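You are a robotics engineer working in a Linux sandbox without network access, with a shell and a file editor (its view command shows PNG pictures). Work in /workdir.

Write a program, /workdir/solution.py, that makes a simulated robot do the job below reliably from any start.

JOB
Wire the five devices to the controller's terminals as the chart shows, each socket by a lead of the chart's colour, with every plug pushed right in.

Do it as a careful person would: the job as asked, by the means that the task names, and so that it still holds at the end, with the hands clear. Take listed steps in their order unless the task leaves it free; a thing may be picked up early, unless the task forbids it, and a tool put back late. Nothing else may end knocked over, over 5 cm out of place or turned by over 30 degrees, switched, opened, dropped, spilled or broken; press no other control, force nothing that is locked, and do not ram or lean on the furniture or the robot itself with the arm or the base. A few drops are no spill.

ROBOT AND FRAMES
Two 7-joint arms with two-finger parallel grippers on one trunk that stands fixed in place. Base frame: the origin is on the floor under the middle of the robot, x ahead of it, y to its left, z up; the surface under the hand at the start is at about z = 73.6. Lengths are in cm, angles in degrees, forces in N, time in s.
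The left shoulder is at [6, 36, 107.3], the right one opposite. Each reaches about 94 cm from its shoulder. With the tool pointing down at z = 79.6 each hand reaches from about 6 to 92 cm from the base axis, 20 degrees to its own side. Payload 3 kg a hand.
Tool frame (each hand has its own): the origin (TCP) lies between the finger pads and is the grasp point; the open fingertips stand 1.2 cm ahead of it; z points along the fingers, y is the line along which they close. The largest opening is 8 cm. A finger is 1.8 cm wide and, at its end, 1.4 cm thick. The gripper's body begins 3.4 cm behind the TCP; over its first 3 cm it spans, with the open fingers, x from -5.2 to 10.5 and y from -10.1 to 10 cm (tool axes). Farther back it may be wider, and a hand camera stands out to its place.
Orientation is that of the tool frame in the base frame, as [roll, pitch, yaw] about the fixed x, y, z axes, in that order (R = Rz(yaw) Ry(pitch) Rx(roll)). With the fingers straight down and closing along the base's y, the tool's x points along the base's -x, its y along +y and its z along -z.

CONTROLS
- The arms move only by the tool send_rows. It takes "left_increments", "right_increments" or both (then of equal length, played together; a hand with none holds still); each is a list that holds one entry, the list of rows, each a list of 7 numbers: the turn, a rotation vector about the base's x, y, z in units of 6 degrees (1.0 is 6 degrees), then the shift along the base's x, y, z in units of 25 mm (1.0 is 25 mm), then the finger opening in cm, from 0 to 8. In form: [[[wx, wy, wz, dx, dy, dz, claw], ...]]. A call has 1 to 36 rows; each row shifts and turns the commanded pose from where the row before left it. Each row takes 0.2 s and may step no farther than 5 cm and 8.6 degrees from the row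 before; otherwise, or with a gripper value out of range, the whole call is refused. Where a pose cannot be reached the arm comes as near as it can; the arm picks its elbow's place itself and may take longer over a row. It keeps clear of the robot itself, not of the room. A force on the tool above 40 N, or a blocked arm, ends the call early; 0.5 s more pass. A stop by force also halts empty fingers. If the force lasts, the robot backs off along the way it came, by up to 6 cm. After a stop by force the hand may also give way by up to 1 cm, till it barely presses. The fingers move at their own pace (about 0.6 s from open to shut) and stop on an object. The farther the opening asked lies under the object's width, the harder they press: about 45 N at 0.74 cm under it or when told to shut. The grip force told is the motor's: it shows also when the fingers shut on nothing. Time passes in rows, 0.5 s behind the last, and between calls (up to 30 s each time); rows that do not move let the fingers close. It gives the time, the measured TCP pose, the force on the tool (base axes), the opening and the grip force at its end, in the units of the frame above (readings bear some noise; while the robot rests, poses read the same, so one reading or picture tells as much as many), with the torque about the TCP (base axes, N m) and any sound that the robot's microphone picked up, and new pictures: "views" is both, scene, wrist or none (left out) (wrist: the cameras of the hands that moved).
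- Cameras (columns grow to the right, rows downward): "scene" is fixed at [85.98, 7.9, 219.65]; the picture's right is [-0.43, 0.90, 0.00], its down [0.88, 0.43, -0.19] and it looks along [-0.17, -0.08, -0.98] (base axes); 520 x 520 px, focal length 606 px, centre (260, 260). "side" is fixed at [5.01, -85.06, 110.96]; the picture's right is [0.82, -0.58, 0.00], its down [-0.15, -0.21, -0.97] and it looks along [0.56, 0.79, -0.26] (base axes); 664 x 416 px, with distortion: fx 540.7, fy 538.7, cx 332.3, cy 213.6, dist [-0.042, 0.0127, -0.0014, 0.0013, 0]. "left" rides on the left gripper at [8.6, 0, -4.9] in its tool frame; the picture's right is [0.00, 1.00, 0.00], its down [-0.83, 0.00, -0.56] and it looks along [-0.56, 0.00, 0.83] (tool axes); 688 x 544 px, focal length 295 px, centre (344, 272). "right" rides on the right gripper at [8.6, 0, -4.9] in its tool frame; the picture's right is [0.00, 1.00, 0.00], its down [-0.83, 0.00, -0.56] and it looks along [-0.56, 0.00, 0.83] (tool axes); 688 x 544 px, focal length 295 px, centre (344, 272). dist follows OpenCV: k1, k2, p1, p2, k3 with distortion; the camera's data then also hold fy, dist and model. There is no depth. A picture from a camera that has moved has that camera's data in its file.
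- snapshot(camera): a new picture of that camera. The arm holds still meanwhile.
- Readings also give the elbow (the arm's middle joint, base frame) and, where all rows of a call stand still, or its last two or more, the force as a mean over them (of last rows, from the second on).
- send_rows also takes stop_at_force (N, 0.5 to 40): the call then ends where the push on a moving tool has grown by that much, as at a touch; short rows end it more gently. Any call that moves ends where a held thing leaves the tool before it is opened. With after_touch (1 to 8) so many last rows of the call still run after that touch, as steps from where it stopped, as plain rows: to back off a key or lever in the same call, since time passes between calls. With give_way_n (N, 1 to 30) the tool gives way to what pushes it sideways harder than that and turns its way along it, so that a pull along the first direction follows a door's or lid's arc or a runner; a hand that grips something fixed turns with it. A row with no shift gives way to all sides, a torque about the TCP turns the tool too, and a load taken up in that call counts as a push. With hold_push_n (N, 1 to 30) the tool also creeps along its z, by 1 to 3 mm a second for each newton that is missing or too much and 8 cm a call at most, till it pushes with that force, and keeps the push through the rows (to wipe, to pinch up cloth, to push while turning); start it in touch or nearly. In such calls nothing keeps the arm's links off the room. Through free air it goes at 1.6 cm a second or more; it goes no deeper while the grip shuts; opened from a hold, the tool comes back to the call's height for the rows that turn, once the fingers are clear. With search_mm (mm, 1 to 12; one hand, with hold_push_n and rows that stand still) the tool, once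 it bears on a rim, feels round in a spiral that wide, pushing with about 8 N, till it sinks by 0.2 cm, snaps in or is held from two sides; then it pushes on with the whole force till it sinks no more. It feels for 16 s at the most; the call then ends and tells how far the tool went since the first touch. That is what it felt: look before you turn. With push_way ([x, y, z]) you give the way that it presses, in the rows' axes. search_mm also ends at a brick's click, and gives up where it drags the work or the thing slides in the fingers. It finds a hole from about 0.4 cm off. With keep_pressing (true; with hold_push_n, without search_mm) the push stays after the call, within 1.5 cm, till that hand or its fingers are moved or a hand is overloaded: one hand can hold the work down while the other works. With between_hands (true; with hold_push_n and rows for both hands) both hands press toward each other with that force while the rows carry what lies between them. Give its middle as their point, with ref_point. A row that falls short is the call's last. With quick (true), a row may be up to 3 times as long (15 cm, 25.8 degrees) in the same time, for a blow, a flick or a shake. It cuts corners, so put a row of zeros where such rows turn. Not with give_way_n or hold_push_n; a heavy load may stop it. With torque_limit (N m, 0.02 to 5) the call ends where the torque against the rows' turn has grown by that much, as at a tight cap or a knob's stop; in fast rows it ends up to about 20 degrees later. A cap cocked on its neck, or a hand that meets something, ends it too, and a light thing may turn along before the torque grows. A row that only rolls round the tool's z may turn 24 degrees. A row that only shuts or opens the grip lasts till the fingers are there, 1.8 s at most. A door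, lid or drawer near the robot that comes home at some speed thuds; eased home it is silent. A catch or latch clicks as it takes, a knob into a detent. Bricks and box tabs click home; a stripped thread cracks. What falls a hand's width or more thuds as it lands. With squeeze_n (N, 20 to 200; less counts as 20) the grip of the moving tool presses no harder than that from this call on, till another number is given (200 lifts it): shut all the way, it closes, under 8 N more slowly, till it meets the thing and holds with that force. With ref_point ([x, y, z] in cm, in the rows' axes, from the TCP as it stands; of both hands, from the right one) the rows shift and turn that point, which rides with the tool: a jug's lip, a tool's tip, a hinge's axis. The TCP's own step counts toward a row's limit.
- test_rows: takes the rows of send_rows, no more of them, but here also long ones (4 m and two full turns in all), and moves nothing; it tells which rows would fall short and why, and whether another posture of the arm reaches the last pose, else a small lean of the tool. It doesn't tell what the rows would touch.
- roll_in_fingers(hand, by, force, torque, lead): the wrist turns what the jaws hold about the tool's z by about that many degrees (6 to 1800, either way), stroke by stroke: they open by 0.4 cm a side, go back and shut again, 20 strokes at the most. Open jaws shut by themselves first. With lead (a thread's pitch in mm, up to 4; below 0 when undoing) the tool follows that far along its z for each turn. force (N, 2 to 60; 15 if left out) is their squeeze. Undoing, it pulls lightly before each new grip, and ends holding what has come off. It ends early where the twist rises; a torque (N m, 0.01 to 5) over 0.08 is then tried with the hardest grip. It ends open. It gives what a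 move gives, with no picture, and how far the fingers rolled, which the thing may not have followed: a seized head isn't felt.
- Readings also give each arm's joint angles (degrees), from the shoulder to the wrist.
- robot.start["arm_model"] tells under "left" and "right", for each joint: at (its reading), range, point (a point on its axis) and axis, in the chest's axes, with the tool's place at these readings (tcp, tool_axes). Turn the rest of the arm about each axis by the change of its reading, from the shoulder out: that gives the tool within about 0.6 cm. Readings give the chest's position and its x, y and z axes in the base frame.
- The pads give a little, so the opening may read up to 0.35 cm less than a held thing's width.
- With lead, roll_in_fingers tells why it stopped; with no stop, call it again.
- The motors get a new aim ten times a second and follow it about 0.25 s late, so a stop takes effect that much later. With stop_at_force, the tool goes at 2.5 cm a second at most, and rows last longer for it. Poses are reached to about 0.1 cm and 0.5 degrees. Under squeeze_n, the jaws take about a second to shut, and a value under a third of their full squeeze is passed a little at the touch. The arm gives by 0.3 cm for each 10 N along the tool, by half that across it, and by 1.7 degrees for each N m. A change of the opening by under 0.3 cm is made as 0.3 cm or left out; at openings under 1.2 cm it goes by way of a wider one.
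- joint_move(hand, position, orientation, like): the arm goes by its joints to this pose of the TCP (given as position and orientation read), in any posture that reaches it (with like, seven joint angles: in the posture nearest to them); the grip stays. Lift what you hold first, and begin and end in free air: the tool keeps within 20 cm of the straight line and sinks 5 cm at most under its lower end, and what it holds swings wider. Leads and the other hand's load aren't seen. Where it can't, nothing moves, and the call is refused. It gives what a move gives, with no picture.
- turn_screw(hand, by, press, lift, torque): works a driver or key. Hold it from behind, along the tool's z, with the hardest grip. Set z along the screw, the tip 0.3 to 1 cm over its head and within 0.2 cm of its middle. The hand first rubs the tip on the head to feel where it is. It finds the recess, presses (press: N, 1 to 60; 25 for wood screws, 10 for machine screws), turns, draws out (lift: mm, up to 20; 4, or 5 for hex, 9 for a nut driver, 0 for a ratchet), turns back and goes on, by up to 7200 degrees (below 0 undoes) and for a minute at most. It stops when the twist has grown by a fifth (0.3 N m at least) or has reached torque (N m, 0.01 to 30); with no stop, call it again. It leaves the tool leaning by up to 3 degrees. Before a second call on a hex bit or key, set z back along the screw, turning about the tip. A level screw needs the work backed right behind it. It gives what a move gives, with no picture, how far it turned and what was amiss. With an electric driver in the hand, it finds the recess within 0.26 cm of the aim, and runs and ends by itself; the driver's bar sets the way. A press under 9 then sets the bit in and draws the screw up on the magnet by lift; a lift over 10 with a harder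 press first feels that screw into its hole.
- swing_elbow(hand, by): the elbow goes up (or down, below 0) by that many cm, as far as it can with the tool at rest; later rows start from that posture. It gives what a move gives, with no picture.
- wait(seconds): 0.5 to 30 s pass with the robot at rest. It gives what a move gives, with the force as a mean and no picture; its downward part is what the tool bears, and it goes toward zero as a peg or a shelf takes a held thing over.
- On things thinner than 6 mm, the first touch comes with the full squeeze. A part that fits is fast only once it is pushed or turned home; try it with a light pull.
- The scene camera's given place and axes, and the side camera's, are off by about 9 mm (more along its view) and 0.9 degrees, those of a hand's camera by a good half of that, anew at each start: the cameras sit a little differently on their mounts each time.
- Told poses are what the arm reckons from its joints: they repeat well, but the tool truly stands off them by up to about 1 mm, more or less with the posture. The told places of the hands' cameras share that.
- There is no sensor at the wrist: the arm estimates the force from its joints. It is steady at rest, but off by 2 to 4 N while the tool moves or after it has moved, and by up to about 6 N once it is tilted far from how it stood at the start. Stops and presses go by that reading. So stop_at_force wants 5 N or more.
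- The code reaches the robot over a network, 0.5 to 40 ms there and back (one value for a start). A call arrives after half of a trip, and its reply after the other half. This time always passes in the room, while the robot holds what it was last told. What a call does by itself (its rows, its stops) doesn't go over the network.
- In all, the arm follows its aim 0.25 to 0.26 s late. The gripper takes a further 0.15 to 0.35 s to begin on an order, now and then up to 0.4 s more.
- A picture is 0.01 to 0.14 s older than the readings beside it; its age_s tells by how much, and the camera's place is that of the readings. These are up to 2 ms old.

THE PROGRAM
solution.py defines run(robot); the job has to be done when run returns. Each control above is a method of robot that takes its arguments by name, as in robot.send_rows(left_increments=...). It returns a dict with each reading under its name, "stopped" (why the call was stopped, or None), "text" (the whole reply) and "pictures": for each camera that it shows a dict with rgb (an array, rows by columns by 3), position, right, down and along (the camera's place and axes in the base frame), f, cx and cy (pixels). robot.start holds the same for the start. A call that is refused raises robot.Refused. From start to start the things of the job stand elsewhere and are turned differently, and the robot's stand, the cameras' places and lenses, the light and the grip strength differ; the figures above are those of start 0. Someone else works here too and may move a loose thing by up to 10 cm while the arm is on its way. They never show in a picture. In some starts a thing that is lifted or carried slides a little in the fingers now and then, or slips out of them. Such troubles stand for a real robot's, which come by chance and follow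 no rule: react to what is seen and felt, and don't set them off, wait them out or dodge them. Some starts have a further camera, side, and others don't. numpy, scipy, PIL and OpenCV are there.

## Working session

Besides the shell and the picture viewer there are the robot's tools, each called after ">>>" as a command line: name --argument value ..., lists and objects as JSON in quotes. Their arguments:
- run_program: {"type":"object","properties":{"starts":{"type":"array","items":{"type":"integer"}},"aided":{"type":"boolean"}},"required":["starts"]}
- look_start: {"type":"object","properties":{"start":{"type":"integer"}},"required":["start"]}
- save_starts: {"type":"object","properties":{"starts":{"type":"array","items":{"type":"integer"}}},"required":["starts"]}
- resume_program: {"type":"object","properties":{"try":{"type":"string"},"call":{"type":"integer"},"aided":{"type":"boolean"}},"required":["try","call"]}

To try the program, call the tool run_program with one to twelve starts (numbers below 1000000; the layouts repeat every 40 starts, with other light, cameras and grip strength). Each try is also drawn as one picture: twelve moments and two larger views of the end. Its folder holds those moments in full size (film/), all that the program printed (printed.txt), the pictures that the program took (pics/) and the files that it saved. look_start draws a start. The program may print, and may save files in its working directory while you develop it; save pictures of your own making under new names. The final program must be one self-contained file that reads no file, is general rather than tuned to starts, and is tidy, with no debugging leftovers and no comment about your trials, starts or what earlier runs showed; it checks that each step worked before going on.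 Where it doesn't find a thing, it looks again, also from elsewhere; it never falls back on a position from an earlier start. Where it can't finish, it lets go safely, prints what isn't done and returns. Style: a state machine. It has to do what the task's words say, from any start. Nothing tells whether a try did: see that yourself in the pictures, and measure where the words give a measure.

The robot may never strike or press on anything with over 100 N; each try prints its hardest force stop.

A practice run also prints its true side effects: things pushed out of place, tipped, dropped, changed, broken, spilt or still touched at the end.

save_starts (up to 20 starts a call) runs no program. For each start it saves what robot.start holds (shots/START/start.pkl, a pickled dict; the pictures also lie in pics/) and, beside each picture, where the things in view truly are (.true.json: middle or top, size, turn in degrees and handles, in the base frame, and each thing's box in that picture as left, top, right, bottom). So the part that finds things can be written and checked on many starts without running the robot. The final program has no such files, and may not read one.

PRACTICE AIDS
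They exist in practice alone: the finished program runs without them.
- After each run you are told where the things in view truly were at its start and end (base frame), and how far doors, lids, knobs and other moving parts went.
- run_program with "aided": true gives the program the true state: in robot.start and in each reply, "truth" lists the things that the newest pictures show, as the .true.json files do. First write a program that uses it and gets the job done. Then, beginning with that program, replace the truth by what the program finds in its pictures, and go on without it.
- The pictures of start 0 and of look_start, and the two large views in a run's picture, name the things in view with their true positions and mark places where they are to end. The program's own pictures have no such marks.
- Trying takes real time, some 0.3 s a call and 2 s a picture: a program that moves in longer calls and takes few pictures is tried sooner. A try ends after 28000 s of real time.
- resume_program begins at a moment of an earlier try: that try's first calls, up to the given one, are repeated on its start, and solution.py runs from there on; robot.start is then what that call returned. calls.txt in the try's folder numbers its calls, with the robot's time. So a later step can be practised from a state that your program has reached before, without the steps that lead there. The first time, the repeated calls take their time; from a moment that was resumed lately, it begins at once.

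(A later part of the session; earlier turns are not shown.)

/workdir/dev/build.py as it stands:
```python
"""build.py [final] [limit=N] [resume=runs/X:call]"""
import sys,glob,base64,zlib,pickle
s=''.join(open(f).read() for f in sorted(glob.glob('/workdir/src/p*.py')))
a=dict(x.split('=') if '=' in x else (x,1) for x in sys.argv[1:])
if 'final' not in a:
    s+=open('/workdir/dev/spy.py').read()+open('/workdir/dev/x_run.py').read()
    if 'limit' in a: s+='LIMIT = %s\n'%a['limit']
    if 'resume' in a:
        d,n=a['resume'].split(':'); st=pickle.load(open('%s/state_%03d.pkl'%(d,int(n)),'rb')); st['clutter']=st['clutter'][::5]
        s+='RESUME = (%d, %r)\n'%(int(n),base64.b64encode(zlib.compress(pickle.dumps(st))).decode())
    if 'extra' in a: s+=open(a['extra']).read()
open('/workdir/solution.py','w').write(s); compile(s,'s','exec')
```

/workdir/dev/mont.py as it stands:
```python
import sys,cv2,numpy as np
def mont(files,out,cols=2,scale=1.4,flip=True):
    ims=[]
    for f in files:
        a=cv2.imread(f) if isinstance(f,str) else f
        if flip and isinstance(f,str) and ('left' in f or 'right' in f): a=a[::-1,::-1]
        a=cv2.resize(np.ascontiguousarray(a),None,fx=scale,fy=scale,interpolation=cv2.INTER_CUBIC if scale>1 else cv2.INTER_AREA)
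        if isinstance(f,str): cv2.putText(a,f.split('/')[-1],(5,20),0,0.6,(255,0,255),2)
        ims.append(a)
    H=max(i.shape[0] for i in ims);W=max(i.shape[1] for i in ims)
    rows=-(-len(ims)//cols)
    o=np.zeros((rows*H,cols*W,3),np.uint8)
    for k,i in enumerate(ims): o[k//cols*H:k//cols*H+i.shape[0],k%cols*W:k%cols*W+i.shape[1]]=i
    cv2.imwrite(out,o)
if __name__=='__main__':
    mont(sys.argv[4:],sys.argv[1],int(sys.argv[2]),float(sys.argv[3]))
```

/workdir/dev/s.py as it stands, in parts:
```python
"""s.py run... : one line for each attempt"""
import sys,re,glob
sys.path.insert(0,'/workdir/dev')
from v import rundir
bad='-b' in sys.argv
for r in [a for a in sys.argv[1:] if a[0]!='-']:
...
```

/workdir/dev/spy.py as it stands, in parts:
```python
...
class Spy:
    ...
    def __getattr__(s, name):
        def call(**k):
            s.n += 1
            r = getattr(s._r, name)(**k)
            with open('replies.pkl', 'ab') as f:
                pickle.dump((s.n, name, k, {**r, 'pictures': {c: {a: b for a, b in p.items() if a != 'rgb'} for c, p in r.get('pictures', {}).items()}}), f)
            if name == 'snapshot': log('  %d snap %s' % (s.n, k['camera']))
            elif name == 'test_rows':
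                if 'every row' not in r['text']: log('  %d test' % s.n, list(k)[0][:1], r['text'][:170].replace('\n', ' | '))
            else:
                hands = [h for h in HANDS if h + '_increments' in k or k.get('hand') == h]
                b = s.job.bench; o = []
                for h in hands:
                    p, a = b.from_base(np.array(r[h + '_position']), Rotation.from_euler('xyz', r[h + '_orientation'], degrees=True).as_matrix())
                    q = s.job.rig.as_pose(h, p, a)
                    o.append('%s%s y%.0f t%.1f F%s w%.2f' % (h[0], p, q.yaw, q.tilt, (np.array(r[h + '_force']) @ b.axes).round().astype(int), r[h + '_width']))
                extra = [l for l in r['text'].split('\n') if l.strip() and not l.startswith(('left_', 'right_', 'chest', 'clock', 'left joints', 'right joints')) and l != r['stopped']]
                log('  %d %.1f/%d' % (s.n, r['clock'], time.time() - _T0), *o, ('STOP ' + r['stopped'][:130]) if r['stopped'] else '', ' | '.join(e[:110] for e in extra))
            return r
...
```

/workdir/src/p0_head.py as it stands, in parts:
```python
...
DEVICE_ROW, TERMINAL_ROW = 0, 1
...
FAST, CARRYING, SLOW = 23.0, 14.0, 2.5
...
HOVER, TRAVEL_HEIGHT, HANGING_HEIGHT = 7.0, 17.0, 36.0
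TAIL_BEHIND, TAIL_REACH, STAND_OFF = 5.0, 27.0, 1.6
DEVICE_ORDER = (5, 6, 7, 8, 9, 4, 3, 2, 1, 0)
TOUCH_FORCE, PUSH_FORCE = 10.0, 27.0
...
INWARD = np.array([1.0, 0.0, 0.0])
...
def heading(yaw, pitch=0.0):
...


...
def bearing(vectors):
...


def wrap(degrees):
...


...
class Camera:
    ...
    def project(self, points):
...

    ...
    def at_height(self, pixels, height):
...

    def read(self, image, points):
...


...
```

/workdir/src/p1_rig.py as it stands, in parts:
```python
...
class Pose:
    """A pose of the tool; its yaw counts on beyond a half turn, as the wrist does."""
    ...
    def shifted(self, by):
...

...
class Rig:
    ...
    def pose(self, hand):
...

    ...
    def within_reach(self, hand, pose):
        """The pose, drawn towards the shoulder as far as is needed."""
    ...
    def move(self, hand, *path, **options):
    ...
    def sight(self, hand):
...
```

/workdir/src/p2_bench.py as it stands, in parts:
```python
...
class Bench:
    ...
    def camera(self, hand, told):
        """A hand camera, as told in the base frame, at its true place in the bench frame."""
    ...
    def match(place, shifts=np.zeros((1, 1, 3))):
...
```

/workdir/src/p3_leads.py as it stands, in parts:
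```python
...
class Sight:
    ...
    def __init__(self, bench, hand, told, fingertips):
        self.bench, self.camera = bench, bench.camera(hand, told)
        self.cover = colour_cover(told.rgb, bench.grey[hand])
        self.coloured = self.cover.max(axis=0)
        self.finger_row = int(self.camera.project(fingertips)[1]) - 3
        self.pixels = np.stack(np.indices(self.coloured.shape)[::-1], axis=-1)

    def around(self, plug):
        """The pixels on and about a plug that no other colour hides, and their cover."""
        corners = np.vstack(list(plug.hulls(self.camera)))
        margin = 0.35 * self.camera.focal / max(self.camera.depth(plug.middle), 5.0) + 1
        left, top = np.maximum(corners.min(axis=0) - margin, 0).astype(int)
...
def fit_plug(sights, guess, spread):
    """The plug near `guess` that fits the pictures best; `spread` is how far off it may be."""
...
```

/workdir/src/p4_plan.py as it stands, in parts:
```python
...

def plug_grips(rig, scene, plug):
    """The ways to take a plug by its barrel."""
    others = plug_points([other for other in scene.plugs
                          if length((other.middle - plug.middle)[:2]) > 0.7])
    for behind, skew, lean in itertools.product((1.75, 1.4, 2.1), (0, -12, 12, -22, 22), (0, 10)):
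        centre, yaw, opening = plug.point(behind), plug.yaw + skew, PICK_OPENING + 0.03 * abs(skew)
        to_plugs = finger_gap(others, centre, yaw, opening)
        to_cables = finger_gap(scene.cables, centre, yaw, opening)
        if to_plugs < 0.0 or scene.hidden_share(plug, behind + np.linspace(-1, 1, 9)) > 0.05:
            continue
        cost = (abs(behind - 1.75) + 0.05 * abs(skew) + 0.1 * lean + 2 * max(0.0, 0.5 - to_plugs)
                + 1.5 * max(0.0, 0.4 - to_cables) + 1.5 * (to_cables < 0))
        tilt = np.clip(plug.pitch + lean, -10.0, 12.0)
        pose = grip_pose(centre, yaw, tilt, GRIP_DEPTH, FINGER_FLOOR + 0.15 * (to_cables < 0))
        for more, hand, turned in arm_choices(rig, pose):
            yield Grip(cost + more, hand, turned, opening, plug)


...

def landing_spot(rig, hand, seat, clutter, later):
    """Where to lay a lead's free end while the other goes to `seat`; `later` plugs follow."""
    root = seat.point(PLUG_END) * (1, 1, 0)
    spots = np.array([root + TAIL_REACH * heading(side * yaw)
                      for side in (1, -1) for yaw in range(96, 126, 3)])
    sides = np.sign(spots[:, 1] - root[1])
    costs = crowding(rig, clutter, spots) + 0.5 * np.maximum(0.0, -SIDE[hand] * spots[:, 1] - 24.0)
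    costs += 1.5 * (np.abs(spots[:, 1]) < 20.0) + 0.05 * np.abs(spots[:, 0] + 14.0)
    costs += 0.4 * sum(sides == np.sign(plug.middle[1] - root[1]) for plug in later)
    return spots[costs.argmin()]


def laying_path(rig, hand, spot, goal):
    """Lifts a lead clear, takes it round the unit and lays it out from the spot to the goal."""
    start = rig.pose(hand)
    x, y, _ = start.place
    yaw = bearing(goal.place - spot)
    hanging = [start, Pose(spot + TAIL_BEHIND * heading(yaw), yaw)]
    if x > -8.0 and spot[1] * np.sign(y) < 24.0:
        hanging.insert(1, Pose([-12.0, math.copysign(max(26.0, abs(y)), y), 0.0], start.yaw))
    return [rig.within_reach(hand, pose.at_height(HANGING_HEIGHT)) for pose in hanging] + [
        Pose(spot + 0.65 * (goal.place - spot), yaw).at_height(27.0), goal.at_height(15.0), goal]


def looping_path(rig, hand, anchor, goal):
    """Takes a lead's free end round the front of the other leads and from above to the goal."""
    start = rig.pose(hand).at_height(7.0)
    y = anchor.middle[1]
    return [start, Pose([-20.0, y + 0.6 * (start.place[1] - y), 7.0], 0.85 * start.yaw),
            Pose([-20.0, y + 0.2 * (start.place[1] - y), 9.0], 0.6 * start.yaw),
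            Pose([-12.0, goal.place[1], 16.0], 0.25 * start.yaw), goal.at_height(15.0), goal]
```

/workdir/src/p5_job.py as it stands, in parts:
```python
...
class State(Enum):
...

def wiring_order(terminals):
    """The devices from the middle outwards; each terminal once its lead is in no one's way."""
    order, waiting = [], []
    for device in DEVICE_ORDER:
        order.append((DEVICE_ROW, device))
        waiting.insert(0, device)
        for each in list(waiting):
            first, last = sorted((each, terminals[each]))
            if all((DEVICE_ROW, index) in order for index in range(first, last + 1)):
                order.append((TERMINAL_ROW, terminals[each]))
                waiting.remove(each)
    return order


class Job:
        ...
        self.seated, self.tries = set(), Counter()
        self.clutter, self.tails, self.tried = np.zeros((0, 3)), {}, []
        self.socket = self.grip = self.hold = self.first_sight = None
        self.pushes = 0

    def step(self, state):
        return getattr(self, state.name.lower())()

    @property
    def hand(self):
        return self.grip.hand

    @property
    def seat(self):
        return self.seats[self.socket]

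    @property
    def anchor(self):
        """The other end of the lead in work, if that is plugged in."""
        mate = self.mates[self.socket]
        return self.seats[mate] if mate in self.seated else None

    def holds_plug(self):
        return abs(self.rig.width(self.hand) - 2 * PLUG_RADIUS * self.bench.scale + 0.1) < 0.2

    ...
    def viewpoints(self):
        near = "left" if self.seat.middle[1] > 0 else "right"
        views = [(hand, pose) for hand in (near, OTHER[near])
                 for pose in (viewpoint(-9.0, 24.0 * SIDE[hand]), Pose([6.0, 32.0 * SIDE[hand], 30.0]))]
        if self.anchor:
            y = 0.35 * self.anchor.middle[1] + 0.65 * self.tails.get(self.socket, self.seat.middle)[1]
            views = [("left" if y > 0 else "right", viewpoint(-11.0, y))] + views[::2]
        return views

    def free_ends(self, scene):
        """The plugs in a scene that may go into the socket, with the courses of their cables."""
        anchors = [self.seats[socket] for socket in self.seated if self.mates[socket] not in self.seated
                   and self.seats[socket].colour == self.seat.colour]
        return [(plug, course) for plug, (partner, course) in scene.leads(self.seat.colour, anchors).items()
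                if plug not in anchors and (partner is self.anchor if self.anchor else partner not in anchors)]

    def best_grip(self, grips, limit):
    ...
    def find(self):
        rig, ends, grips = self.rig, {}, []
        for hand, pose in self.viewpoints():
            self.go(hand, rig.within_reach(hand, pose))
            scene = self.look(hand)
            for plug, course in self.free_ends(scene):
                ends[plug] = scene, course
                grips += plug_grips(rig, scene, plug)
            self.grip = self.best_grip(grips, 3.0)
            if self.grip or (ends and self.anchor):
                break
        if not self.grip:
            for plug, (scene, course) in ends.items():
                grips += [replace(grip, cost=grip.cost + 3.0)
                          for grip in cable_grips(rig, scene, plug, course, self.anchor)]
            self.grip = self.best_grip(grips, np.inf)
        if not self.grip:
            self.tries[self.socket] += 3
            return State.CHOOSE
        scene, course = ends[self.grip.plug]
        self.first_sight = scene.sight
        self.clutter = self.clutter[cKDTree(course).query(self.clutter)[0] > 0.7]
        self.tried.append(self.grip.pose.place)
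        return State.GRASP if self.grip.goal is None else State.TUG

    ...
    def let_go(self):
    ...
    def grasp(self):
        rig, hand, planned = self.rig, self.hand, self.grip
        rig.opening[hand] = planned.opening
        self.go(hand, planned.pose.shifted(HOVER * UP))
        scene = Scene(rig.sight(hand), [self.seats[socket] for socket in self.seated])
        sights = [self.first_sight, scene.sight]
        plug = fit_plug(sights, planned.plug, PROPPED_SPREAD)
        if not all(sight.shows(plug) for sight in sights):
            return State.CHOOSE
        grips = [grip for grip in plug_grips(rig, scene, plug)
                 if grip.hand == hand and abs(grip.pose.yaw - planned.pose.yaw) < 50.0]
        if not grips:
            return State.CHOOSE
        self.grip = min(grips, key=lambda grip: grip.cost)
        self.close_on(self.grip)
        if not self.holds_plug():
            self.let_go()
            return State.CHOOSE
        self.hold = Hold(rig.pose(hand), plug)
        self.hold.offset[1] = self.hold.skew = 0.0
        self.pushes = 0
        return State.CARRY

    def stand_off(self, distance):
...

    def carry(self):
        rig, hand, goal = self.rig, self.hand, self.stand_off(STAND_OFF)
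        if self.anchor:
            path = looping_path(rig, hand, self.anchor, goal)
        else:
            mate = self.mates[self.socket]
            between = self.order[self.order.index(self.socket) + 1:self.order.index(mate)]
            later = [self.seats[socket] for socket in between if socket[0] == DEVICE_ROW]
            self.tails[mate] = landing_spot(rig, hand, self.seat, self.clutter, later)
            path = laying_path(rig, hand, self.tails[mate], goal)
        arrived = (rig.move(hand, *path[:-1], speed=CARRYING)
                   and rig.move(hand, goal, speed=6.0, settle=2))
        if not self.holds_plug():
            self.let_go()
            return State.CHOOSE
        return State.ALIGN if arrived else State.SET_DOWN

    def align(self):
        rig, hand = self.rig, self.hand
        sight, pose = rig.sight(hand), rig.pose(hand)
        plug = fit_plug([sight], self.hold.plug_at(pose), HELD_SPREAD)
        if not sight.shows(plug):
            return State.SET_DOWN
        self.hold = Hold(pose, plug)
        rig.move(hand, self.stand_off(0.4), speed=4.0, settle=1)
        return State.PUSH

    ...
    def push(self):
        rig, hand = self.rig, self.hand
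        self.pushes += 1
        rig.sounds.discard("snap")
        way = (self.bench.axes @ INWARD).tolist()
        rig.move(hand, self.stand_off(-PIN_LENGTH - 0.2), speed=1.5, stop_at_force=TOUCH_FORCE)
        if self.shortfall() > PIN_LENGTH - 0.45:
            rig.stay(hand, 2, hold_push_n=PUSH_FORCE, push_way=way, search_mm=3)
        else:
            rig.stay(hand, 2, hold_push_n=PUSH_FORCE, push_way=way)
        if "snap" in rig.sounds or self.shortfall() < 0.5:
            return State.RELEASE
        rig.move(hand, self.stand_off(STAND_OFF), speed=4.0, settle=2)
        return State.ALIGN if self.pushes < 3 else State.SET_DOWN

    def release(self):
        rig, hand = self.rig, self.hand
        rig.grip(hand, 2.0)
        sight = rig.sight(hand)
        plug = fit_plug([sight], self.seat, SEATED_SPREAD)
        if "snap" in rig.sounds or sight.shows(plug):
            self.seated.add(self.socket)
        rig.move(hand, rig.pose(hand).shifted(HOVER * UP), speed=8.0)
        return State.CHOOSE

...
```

View /workdir/tmp/m.png

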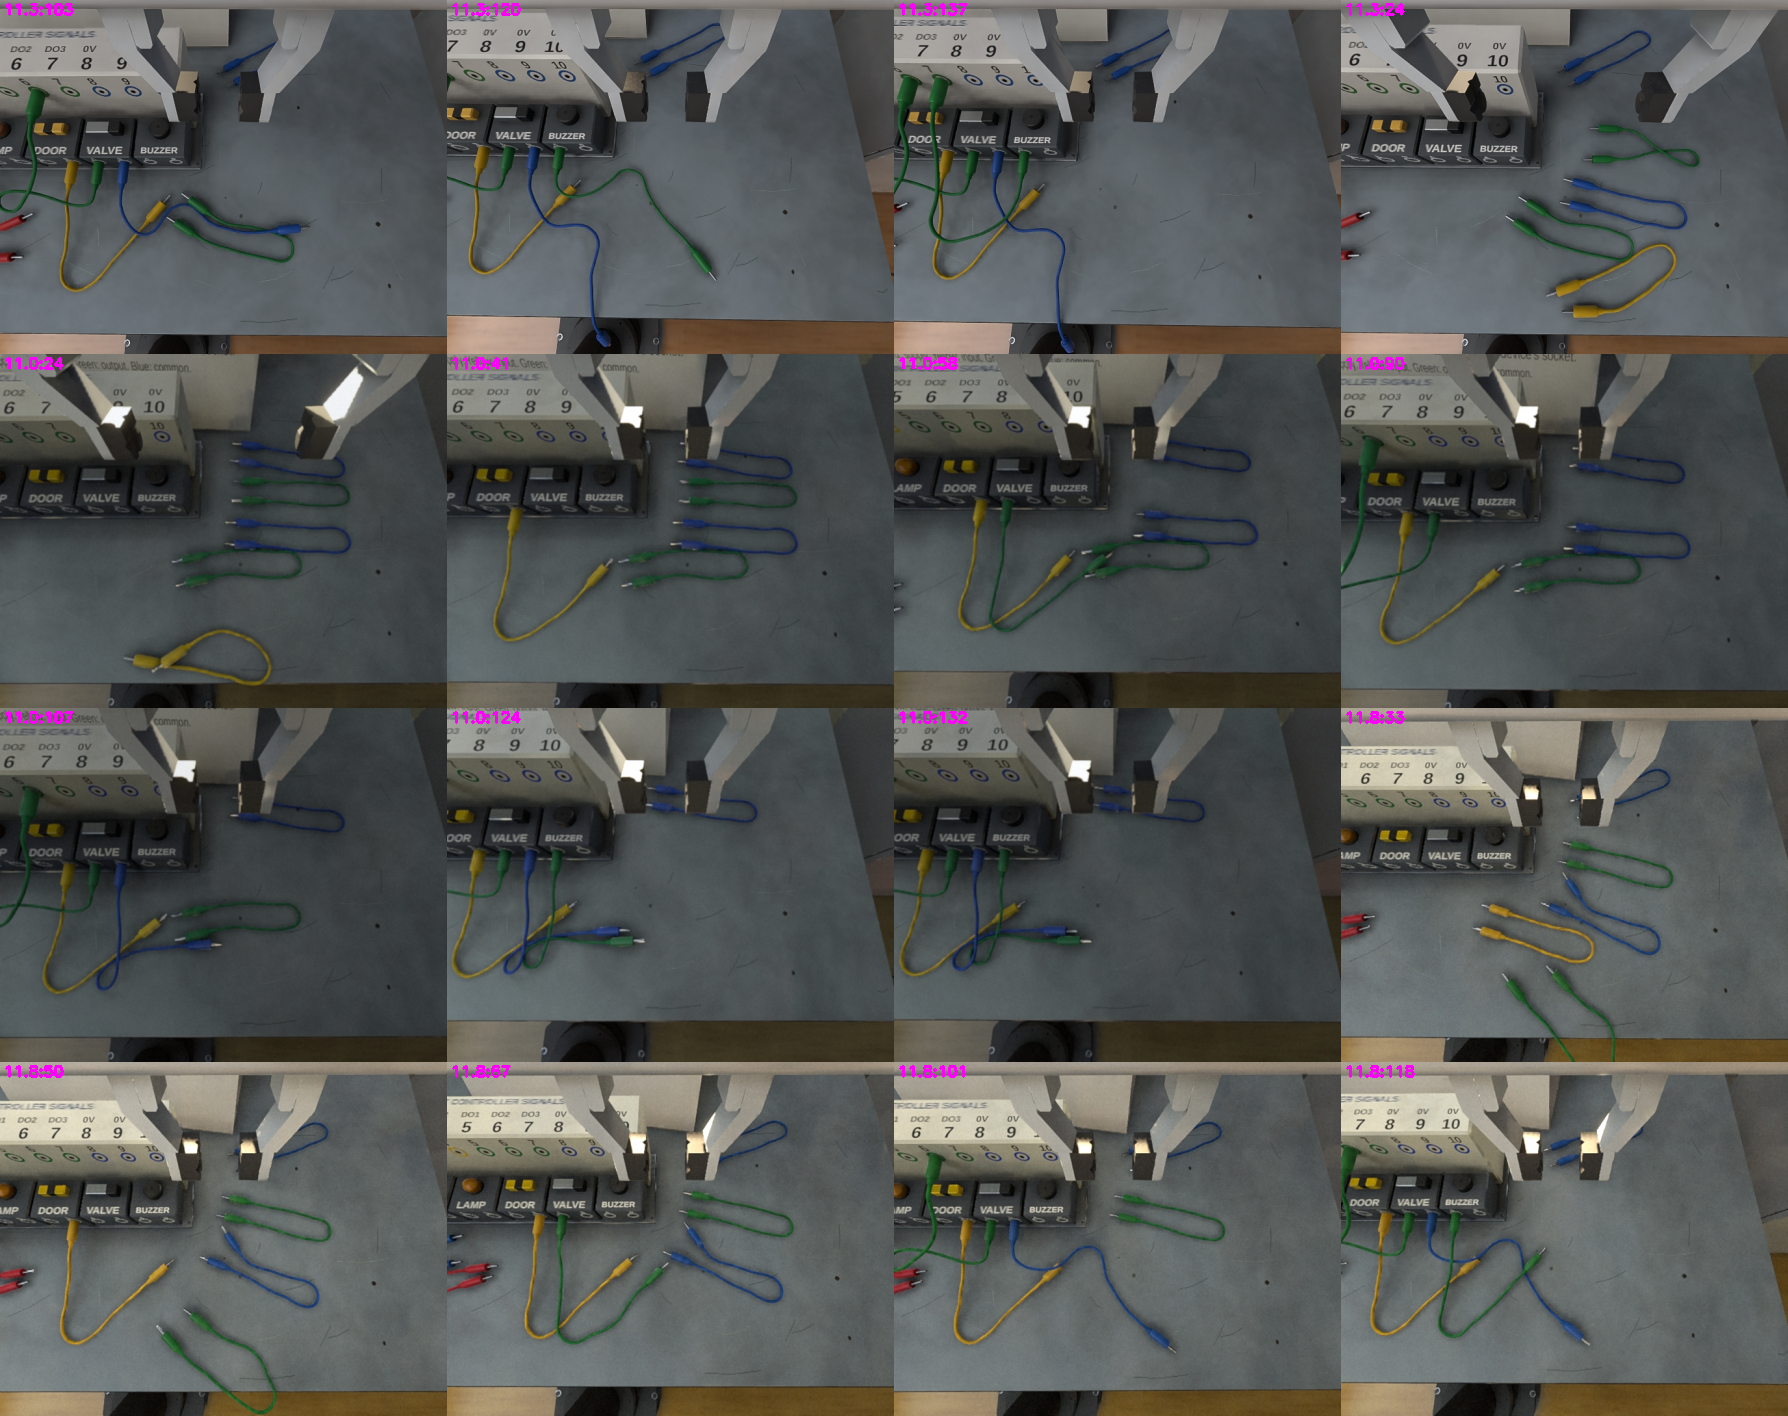

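```bash
cd /workdir && cat > dev/ed.py <<'E'
import re
def sub(f,a,b):
    f='/workdir/'+f; s=open(f).read(); assert s.count(a)==1,(f,s.count(a),a); open(f,'w').write(s.replace(a,b))
def put(f,name,new):
    """replace a def (top-level or method) by new text"""
    f='/workdir/'+f; L=open(f).read().split('\n')
    k=[i for i,l in enumerate(L) if re.match(r'\s*(def|class) %s\b'%name,l)]
    ind=len(new)-len(new.lstrip(' '))
    if new: k=[i for i in k if len(L[i])-len(L[i].lstrip())==ind]
    assert len(k)==1,(name,k); i=k[0]; ind=len(L[i])-len(L[i].lstrip()); j=i+1
    while j<len(L) and (not L[j].strip() or len(L[j])-len(L[j].lstrip())>ind): j+=1
    if new:
        while not L[j-1].strip(): j-=1
    L[i:j]=new.rstrip('\n').split('\n') if new else []
    open(f,'w').write('\n'.join(L).rstrip('\n')+'\n')
E
python3 - <<'E'
import sys; sys.path.insert(0,'dev')
from ed import *
sub('src/p0_head.py','5.0, 27.0, 1.6\nDEVICE_ORDER = (5, 6, 7, 8, 9, 4, 3, 2, 1, 0)','5.0, 27.0, (1.6, 3.2)\nSWEEP = -1')
sub('src/p3_leads.py','''        self.pixels = np.stack(np.indices(self.coloured.shape)[::-1], axis=-1)
''','''        self.pixels = np.stack(np.indices(self.coloured.shape)[::-1], axis=-1)

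    def ignore_ring(self, socket):
        ring = self.bench.socket(*socket) + [1.1 * heading(90, angle) for angle in range(0, 360, 15)]
        cv2.fillConvexPoly(self.coloured, self.camera.project(ring).round().astype(np.int32), 2.0)
''')
put('src/p4_plan.py','landing_spot','''def curl(course):
    """How far a cable turns to the left about its middle."""
    turns = wrap(np.diff(bearing(np.diff(course, axis=0))))
    return turns[len(turns) // 4:-len(turns) // 4].sum()
''')
put('src/p4_plan.py','laying_path','''def laying_path(rig, hand, goal):
    """Lifts a lead clear, takes it round the unit and spreads it out beside the goal."""
    start = rig.pose(hand)
    x, y, _ = start.place
    hanging = [start, Pose([-10.0, goal.place[1] + 17.0 * SWEEP, 0.0], -30.0 * SWEEP)]
    if x > -8.0:
        hanging.insert(1, Pose([-14.0, math.copysign(max(26.0, abs(y)), y), 0.0], 0.7 * start.yaw))
    return [rig.within_reach(hand, pose.at_height(HANGING_HEIGHT)) for pose in hanging] + [
        Pose([-10.0, goal.place[1] + 8.0 * SWEEP, 24.0], -30.0 * SWEEP), goal.at_height(15.0), goal]
''')
put('src/p4_plan.py','looping_path','''def looping_path(rig, hand, goal):
    """Takes a lead's free end over the other leads to the goal."""
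    return [rig.pose(hand).shifted(-2.0 * INWARD).at_height(14.0), goal.at_height(14.5), goal]
''')
sub('src/p4_plan.py','def plug_grips(rig, scene, plug):','def plug_grips(rig, scene, plug, leaning):')
sub('src/p4_plan.py','''    for behind, skew, lean in itertools.product((1.75, 1.4, 2.1), (0, -12, 12, -22, 22), (0, 10)):
''','''    places, leans = ([2.1], [15]) if leaning else ((1.75, 1.4, 2.1), (0, 10))
    for behind, skew, lean in itertools.product(places, (0, -12, 12, -22, 22), leans):
''')
sub('src/p4_plan.py','abs(behind - 1.75) + 0.05 * abs(skew) + 0.1 * lean +','abs(behind - places[0]) + 0.05 * abs(skew) + 0.1 * (lean - leans[0]) +')
sub('src/p4_plan.py','-10.0, 12.0)','-10.0, 16.0)')
put('src/p5_job.py','wiring_order','''def wiring_order(terminals):
    return [socket for device in range(10)[::-SWEEP]
            for socket in ((DEVICE_ROW, device), (TERMINAL_ROW, terminals[device]))]
''')
sub('src/p5_job.py','y = 0.35 * self.anchor.middle[1] + 0.65 * self.tails.get(self.socket, self.seat.middle)[1]','y = self.anchor.middle[1] + 12.0 * SWEEP')
sub('src/p5_job.py','else partner not in anchors)]','else partner not in anchors\n                                            and curl(course) * SWEEP < 0)]')
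sub('src/p5_job.py','grips += plug_grips(rig, scene, plug)','grips += plug_grips(rig, scene, plug, self.leaning)')
sub('src/p5_job.py','in plug_grips(rig, scene, plug)','in plug_grips(rig, scene, plug, self.leaning)')
sub('src/p5_job.py','''    def holds_plug(self):''','''    @property
    def leaning(self):
        """Whether the hand has to lean back from a plug above the socket."""
        return self.socket[0] == DEVICE_ROW and (TERMINAL_ROW, self.socket[1]) in self.seated

    def holds_plug(self):''')
put('src/p5_job.py','carry','''    def carry(self):
        rig, hand, goal = self.rig, self.hand, self.stand_off(STAND_OFF[self.socket[0]])
        path = (looping_path if self.anchor else laying_path)(rig, hand, goal)
        arrived = (rig.move(hand, *path[:-1], speed=CARRYING)
                   and rig.move(hand, goal, speed=6.0, settle=2))
        if not self.holds_plug():
            self.let_go()
            return State.CHOOSE
        return State.ALIGN if arrived else State.SET_DOWN
''')
sub('src/p5_job.py','''        rig.move(hand, self.stand_off(0.4), speed=4.0, settle=1)
''','''        self.hold.offset[1] = self.hold.skew = 0.0
        for distance in (0.8, 0.25):
            rig.move(hand, self.stand_off(distance), speed=SLOW, settle=1)
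''')
sub('src/p5_job.py','self.stand_off(STAND_OFF), speed=4.0','self.stand_off(STAND_OFF[self.socket[0]]), speed=4.0')
sub('src/p5_job.py','''        sight = rig.sight(hand)
        plug = fit_plug([sight], self.seat''','''        sight = rig.sight(hand)
        if self.socket[0] == TERMINAL_ROW:
            sight.ignore_ring(self.socket)
        plug = fit_plug([sight], self.seat''')
sub('dev/spy.py',"('STOP ' + r['stopped'][:130]) if r['stopped'] else ''","('STOP ' + re.sub(r'stopped in row \\d+ .\\w+ hand.: |; the commanded pose.*|the force on the tool changed by as much as was ', '', r['stopped'])[:130]) if r['stopped'] else ''")
E
grep -A22 'ALIGN T5' runs/011_start0/log.txt | cut -c1-330 | sed 's/stopped in row.*measured one//; s/stopped in row.*lin/touch/' | head -20; python3 dev/build.py limit=26
```

```text
== ALIGN T5 try 2 off [-0.14  0.    0.63] lean 0.4 skew 0.0 tail None
  77 snap right
   FIT green [ 1.76 -1.91 10.32] y0.2 p2.1 d [-0.07  0.02 -0.02] dy0.3 dp2.2 [0.91 0.05]
  78 122.5/160 r[ 2.84 -1.96 10.98] y0 t-1.9 F[ 0 -1 -1] w1.15  
== PUSH T5 try 2 off [-0.07  0.02  0.64] lean -1.8 skew -0.3 tail None
  79 124.4/163 r[ 4.12 -1.91 10.95] y-0 t-2.3 F[-1 -1  0] w1.15 STOP touch 
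  80 125.3/164 r[ 4.27 -1.91 10.98] y-1 t-2.3 F[-23  -4   5] w1.15  
  81 127.0/166 r[ 2.31 -1.88 10.96] y-0 t-1.4 F[ 0  0 -1] w1.15  
== ALIGN T5 try 2 off [-0.07  0.02  0.64] lean -1.8 skew -0.3 tail None
  82 snap right
   FIT green [ 2.39 -1.83 10.3 ] y0.3 p1.1 d [ 0.03  0.03 -0.02] dy-0.0 dp0.7 [0.94 0.05]
  83 128.1/169 r[ 2.88 -1.98 11.01] y-0 t-2.5 F[ 0  0 -1] w1.15  
== PUSH T5 try 2 off [-0.1   0.05  0.66] lean -2.5 skew -0.3 tail None
  84 130.1/172 r[ 4.29 -1.9  11.02] y-0 t-2.5 F[ 1  1 -1] w1.15 STOP touch 
  85 131.0/173 r[ 4.61 -1.91 11.02] y-0 t-3.0 F[-19  -4   3] w1.15  
== RELEASE T5 try 2 short 0.26
  86 132.8/174 r[ 4.62 -1.91 11.03] y-0 t-3.0 F[-1  0 -1] w1.94  
  87 snap right
   FIT green [ 4.77 -1.87 10.34] y-0.8 p-0.2 d [-0.18  0.02 -0.  ] dy-0.8 dp-0.2 [0.96 0.2 ]
  88 134.4/176 r[ 5.13 -1.92 18.1 ] y-0 t-2.3 F[ 0  0 -1] w1.94  
```

>>> run_program --starts '[0,3,8]'

```text
start 0: the program ran to its end; ended at 730 s after 449 calls; force stops 0; side effects: none; picture: runs/012_start0/film.png
truly, at the start (base frame, cm): red patch lead middle [48.2, 14.8, 73.9]; red plug middle [48.6, 4.9, 74.3], turned 120.0 degrees; red plug middle [51.9, 5.6, 74.3], turned 153.0 degrees; red patch lead middle [82.3, 28.0, 73.9]; red plug middle [80.7, 18.8, 74.3], turned -173.0 degrees; red plug middle [84.3, 17.7, 74.3], turned 157.0 degrees; yellow patch lead middle [53.1, 27.3, 73.9]; yellow plug middle [52.4, 18.3, 74.3], turned -165.0 degrees; yellow plug middle [54.3, 16.8, 74.3], turned 162.0 degrees; yellow patch lead middle [42.3, -31.0, 73.9]; yellow plug middle [42.7, -19.9, 74.3], turned 153.0 degrees; yellow plug middle [43.1, -23.8, 74.8], turned 112.0 degrees; green patch lead middle [61.5, 35.8, 73.9]; green plug middle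 [57.6, 26.8, 74.3], turned -8.0 degrees; green plug middle [61.9, 25.5, 74.3], turned 165.0 degrees; green patch lead middle [54.9, -36.4, 73.9]
truly, at the end (base frame, cm): red patch lead middle [61.1, 7.0, 77.1]; red plug middle [70.1, 9.2, 84.0], turned -91.0 degrees; red plug middle [63.5, 9.5, 77.0], turned 105.0 degrees; red patch lead middle [58.6, 2.2, 80.2]; red plug middle [69.9, 5.4, 84.0], turned -81.0 degrees; red plug middle [62.4, -5.6, 77.0], turned -108.0 degrees; yellow patch lead middle [52.7, 41.5, 73.9]; yellow plug middle [49.1, 31.6, 74.3], turned -12.0 degrees; yellow plug middle [54.9, 31.8, 74.3], turned -2.0 degrees; yellow patch lead middle [60.9, 0.7, 77.3]; yellow plug middle [63.3, 5.7, 77.0], turned -94.0 degrees; yellow plug middle [69.6, 1.6, 84.0], turned 92.0 degrees; green patch lead middle [60.1, -5.1, 77.2]; green plug middle [68.9, -5.9, 84.0], turned -86.0 degrees; green plug middle [62.7, 1.9, 77.0], turned 95.0 degrees; green patch lead middle [54.9, -36.4, 73.9]
Not plugged in: [(0, 5), (1, 3), (1, 5), (0, 7), (1, 8), (0, 8), (1, 6), (0, 9), (1, 9)]
tries {'D1': 7, 'D4': 2, 'D5': 8, 'T3': 8} sounds {'thud'} clock 730.5

start 3: the program ran to its end; ended at 953 s after 574 calls; force stops 0; side effects: none; picture: runs/012_start3/film.png
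truly, at the start (base frame, cm): red patch lead middle [45.6, 23.8, 74.4]; red plug middle [46.5, 14.7, 74.5], turned 8.0 degrees; red plug middle [51.5, 14.9, 74.5], turned 36.0 degrees; red patch lead middle [76.4, 42.5, 74.2]; red plug middle [72.0, 33.1, 74.5], turned -6.0 degrees; red plug middle [79.7, 32.4, 74.5], turned 175.0 degrees; yellow patch lead middle [51.1, 32.2, 74.2]; yellow plug middle [54.1, 21.9, 74.5], turned 44.0 degrees; yellow plug middle [57.3, 25.2, 74.5], turned 18.0 degrees; yellow patch lead middle [48.4, -28.0, 74.2]; yellow plug middle [43.1, -20.6, 74.5], turned 3.0 degrees; yellow plug middle [45.6, -18.0, 74.5], turned 40.0 degrees; green patch lead middle [44.0, 37.4, 74.2]; green plug middle [39.6, 28.8, 74.5], turned -172.0 degrees; green plug middle [47.5, 26.8, 74.5], turned -178.0 degrees; green patch lead middle [52.4, -20.7, 74.2]
truly, at the end (base frame, cm): red patch lead middle [55.5, 22.2, 77.7]; red plug middle [64.5, 25.6, 84.3], turned 95.0 degrees; red plug middle [58.0, 25.0, 77.3], turned 103.0 degrees; red patch lead middle [54.4, 17.1, 79.9]; red plug middle [64.9, 21.8, 84.2], turned -87.0 degrees; red plug middle [59.2, 9.8, 77.3], turned 131.0 degrees; yellow patch lead middle [54.4, 11.9, 80.7]; yellow plug middle [65.6, 14.3, 84.2], turned -92.0 degrees; yellow plug middle [59.8, 6.1, 77.3], turned -44.0 degrees; yellow patch lead middle [57.5, 15.0, 78.8]; yellow plug middle [58.3, 21.2, 77.3], turned -77.0 degrees; yellow plug middle [65.2, 18.0, 84.3], turned -84.0 degrees; green patch lead middle [56.7, 10.0, 77.4]; green plug middle [66.0, 10.5, 84.3], turned 91.0 degrees; green plug middle [58.4, 17.4, 77.3], turned 100.0 degrees; green patch lead middle [52.4, -20.7, 74.2]
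Not plugged in: [(0, 8), (1, 6), (0, 9), (1, 9)]
tries {'T0': 2, 'T2': 5, 'D2': 2, 'D4': 3, 'T1': 2, 'D5': 2} sounds set() clock 953.0

start 8: the program ran to its end; ended at 735 s after 469 calls; force stops 1, the hardest at 47 N; side effects: none; picture: runs/012_start8/film.png
truly, at the start (base frame, cm): red patch lead middle [47.9, 2.9, 73.6]; red plug middle [47.4, -6.4, 73.9], turned 168.0 degrees; red plug middle [49.4, -7.0, 73.9], turned 8.0 degrees; red patch lead middle [69.4, 14.1, 73.6]; red plug middle [62.4, 7.1, 73.9], turned 70.0 degrees; red plug middle [65.2, 5.2, 73.9], turned -17.0 degrees; yellow patch lead middle [38.6, 12.5, 73.6]; yellow plug middle [35.2, 2.9, 73.9], turned 161.0 degrees; yellow plug middle [40.3, 2.7, 73.9], turned 170.0 degrees; yellow patch lead middle [41.6, -36.5, 73.6]; yellow plug middle [44.2, -27.1, 73.9], turned 143.0 degrees; yellow plug middle [47.3, -28.5, 73.9], turned 139.0 degrees; green patch lead middle [61.7, 16.9, 73.6]; green plug middle [52.2, 17.1, 73.9], turned 103.0 degrees; green plug middle [52.1, 13.7, 73.9], turned -19.0 degrees; green patch lead middle [28.2, -38.5, 73.6]
truly, at the end (base frame, cm): red patch lead middle [42.3, 31.7, 73.6]; red plug middle [44.0, 22.0, 74.0], turned 16.0 degrees; red plug middle [45.4, 22.8, 74.0], turned 7.0 degrees; red patch lead middle [53.0, -1.7, 76.6]; red plug middle [63.1, -1.2, 83.0], turned -102.0 degrees; red plug middle [56.9, -0.2, 76.5], turned -30.0 degrees; yellow patch lead middle [50.3, -11.2, 80.1]; yellow plug middle [61.4, -11.6, 83.0], turned -102.0 degrees; yellow plug middle [54.3, -17.7, 76.5], turned 81.0 degrees; yellow patch lead middle [53.8, -8.8, 76.6]; yellow plug middle [56.4, -3.7, 76.5], turned -106.0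 degrees; yellow plug middle [62.0, -8.1, 83.0], turned 82.0 degrees; green patch lead middle [51.3, -13.3, 76.7]; green plug middle [60.8, -15.1, 83.0], turned -90.0 degrees; green plug middle [55.9, -7.2, 76.5], turned 93.0 degrees; green patch lead middle [30.1, -38.0, 73.6]
Not plugged in: [(0, 4), (1, 1), (0, 8), (1, 6), (0, 9), (1, 9)]
tries {'D1': 2, 'D4': 8, 'T1': 8, 'D5': 2, 'D7': 2, 'D8': 8} sounds {'snap'} clock 734.9
```

```bash
cd /workdir; python3 dev/s.py 12
```

```text
# 012_start0
  D0/1 FIN 24 GRAl0.4 27 CAR ALI 34 PUS * REL 40
  T0/1 FIN 43 GRAl0.1 46 CAR ALI 52 PUS * srch REL 58
  D1/1 FIN 61 63 66 GRAr1.2 69
  D1/2 FIN 72 74 77 GRAr2.1 80
  D1/3 FIN 83 85 88 GRAr1.3 91
  D1/4 FIN 94 96 99 101 GRAr2.1 104
  D1/5 FIN 107 109 112 114 GRAr1.2 117
  D1/6 FIN 120 122 125 127 GRAr2.1 130
  D1/7 FIN 133 135 138 140 GRAr1.2 143 CAR THUD147 ALI 149 PUS * srch REL 155
  T2/1 FIN 159 GRAl0.2 162 CAR ALI 168 PUS * srch REL 174
  D2/1 FIN 177 GRAl0.2 180 CAR ALI 187 PUS REL 193
  T4/1 FIN 197 GRAr0.1 202 CAR ALI 208 PUS REL 214
  D3/1 FIN 218 221 GRAl0.1 225 CAR ALI 232 PUS * REL 238
  T7/1 FIN 242 GRAr0.1 245 CAR ALI 251 PUS * REL 257
  D4/1 FIN 261 263 GRAl2.6 266 CAR ALI 273 PUS srch ALI 279 PUS srch ALI 285 PUS srch SET
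  D4/2 FIN 295 GRAl0.1 298 CAR ALI 304 PUS srch REL 310
  T1/1 FIN 314 GRAr0.1 317 CAR ALI 323 PUS * srch REL 329
  D5/1 FIN 332 334 337 339 TUGl4.4
  D5/2 FIN 350 352 355 357 GRAl3.5 360
  D5/3 FIN 363 365 368 370 GRAl3.9 373
  D5/4 FIN 376 378 381 383 TUGl4.5
  D5/5 FIN 394 396 399 401
  T3/1 FIN 403 405 408 410
  T3/5 FIN 413 415 418 420
  D6/1 FIN 422 GRAr0.5 425 CAR ALI 431 PUS REL 437
  T5/1 FIN 440 TUGr3.6 FIN
# 012_start3
  D0/1 FIN 24 GRAl1.6 27 CAR ALI 33 PUS * srch REL 39
  T0/1 FIN 42 GRAl0.1 45 CAR ALI 51 PUS ALI 57 PUS ALI 63 PUS SET
  T0/2 FIN 73 GRAl3.1 76 CAR ALI 82 PUS * REL 88
  D1/1 FIN 91 93 96 GRAr0.4 99 CAR ALI 105 PUS * srch REL 111
  T2/1 FIN 115 GRAl0.3 118 CAR ALI 124 PUS srch REL 130
  T2/2 FIN 133 TUGl5.5
  T2/3 FIN 143 TUGl3.9
  T2/4 FIN 153 TUGl3.9
  T2/5 FIN 163 GRAl0.0 166 CAR ALI 172 PUS * REL 178
  D2/1 FIN 181 GRAl0.1 184 CAR ALI 191 PUS srch ALI 197 PUS ALI 203 PUS SET
  D2/2 FIN 213 GRAl0.1 216 CAR ALI 222 PUS REL 228
  T4/1 FIN 232 GRAr0.1 237 CAR ALI 243 PUS ALI 249 PUS * srch REL 255
  D3/1 FIN 259 GRAl0.1 262 CAR ALI 269 PUS * REL 275
  T7/1 FIN 279 GRAr0.1 282 CAR ALI 288 PUS * REL 294
  D4/1 FIN 298 300 GRAl0.1 303 CAR ALI 310 PUS ALI 316 PUS srch ALI 322 PUS srch SET
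  D4/2 FIN 332 GRAl0.1 335 CAR ALI 341 PUS ALI 347 PUS srch ALI 353 PUS srch SET
  D4/3 FIN 363 GRAl0.1 366 CAR ALI 372 PUS REL 378
  T1/1 FIN 382 GRAr0.1 387 CAR ALI 393 PUS ALI 399 PUS ALI 405 PUS SET
  T1/2 FIN 415 GRAl0.2 419 CAR ALI 425 PUS * REL 431
  D5/1 FIN 435 437 440 442 TUGl4.3
  D5/2 FIN 453 455 458 GRAl0.1 461 CAR ALI 468 PUS * srch REL 474
  T3/1 FIN 478 GRAr0.1 481 CAR ALI 487 PUS * srch REL 493
  D6/1 FIN 496 GRAr0.1 499 CAR ALI 506 PUS * srch REL 512
  T5/1 FIN 515 GRAr0.4 518 CAR ALI 524 PUS REL 530
  D7/1 FIN 533 GRAr2.6 536 CAR ALI 542 PUS REL 548
  T8/1 FIN 551 GRAr1.0 554 CAR ALI 560 PUS ALI 566 PUS REL 572 FIN
# 012_start8
  D0/1 FIN 24 26 GRAl2.3 29 CAR ALI 36 PUS * REL 42
  T0/1 FIN 45 GRAl0.1 48 CAR ALI 54 PUS * REL 60
  D1/1 FIN 63 65 68 GRAr2.6 71
  D1/2 FIN 78 80 83 GRAr2.8 86 CAR ALI 92 PUS * srch REL 98
  T2/1 FIN 102 GRAl0.2 105 CAR ALI 111 PUS * srch REL 117
  D2/1 FIN 120 GRAl0.7 123 CAR ALI 130 PUS * srch REL 136
  T4/1 FIN 140 GRAr0.2 143 CAR ALI 149 PUS * REL 155
  D3/1 FIN 159 162 165 GRAr0.1 168 CAR ALI 174 PUS REL 180
  T7/1 FIN 183 GRAl0.5 187 CAR ALI 193 PUS ALI 199 PUS REL 205
  D4/1 FIN 208 210 213 215 TUGl5.4
  D4/2 FIN 226 228 231 233 TUGl4.5
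  D4/3 FIN 244 246 249 251 GRAl3.5 255
  D4/4 FIN 257 259 262 264 TUGl3.9
  D4/5 FIN 275 277 280 282
  T1/1 FIN 285 287 290 292
  T1/5 FIN 295 297 300 302
  D5/1 FIN 304 306 309 311 TUGl4.3
  D5/2 FIN 322 324 327 GRAl0.1 330 CAR ALI 337 PUS * srch REL 343
  T3/1 FIN 347 GRAr0.8 350 CAR ALI 356 PUS * srch REL 362
  D6/1 FIN 365 GRAr0.3 368 CAR ALI 374 PUS REL 380
  T5/1 FIN 383 GRAr0.9 386 CAR ALI 392 PUS * REL 398
  D7/1 FIN 401 403 GRAr2.0 406
  D7/2 FIN 412 414 GRAr1.9 417 CAR ALI 424 PUS * srch REL 430
  T8/1 FIN 433 GRAr0.9 436 CAR ALI 442 PUS * REL 448
  D8/1 FIN 451 453 456 458
  D8/5 FIN 461 463 466 468 FIN
```

```bash
cd /workdir && python3 dev/v.py 12.3 4 0.65 42 91 115 181 232 259 279 298 382 435 478 496 515 533 551 $(grep 'snap right' runs/012_start3/log.txt | tail -1 | awk '{print $1}')
```

```text
(no output)
```

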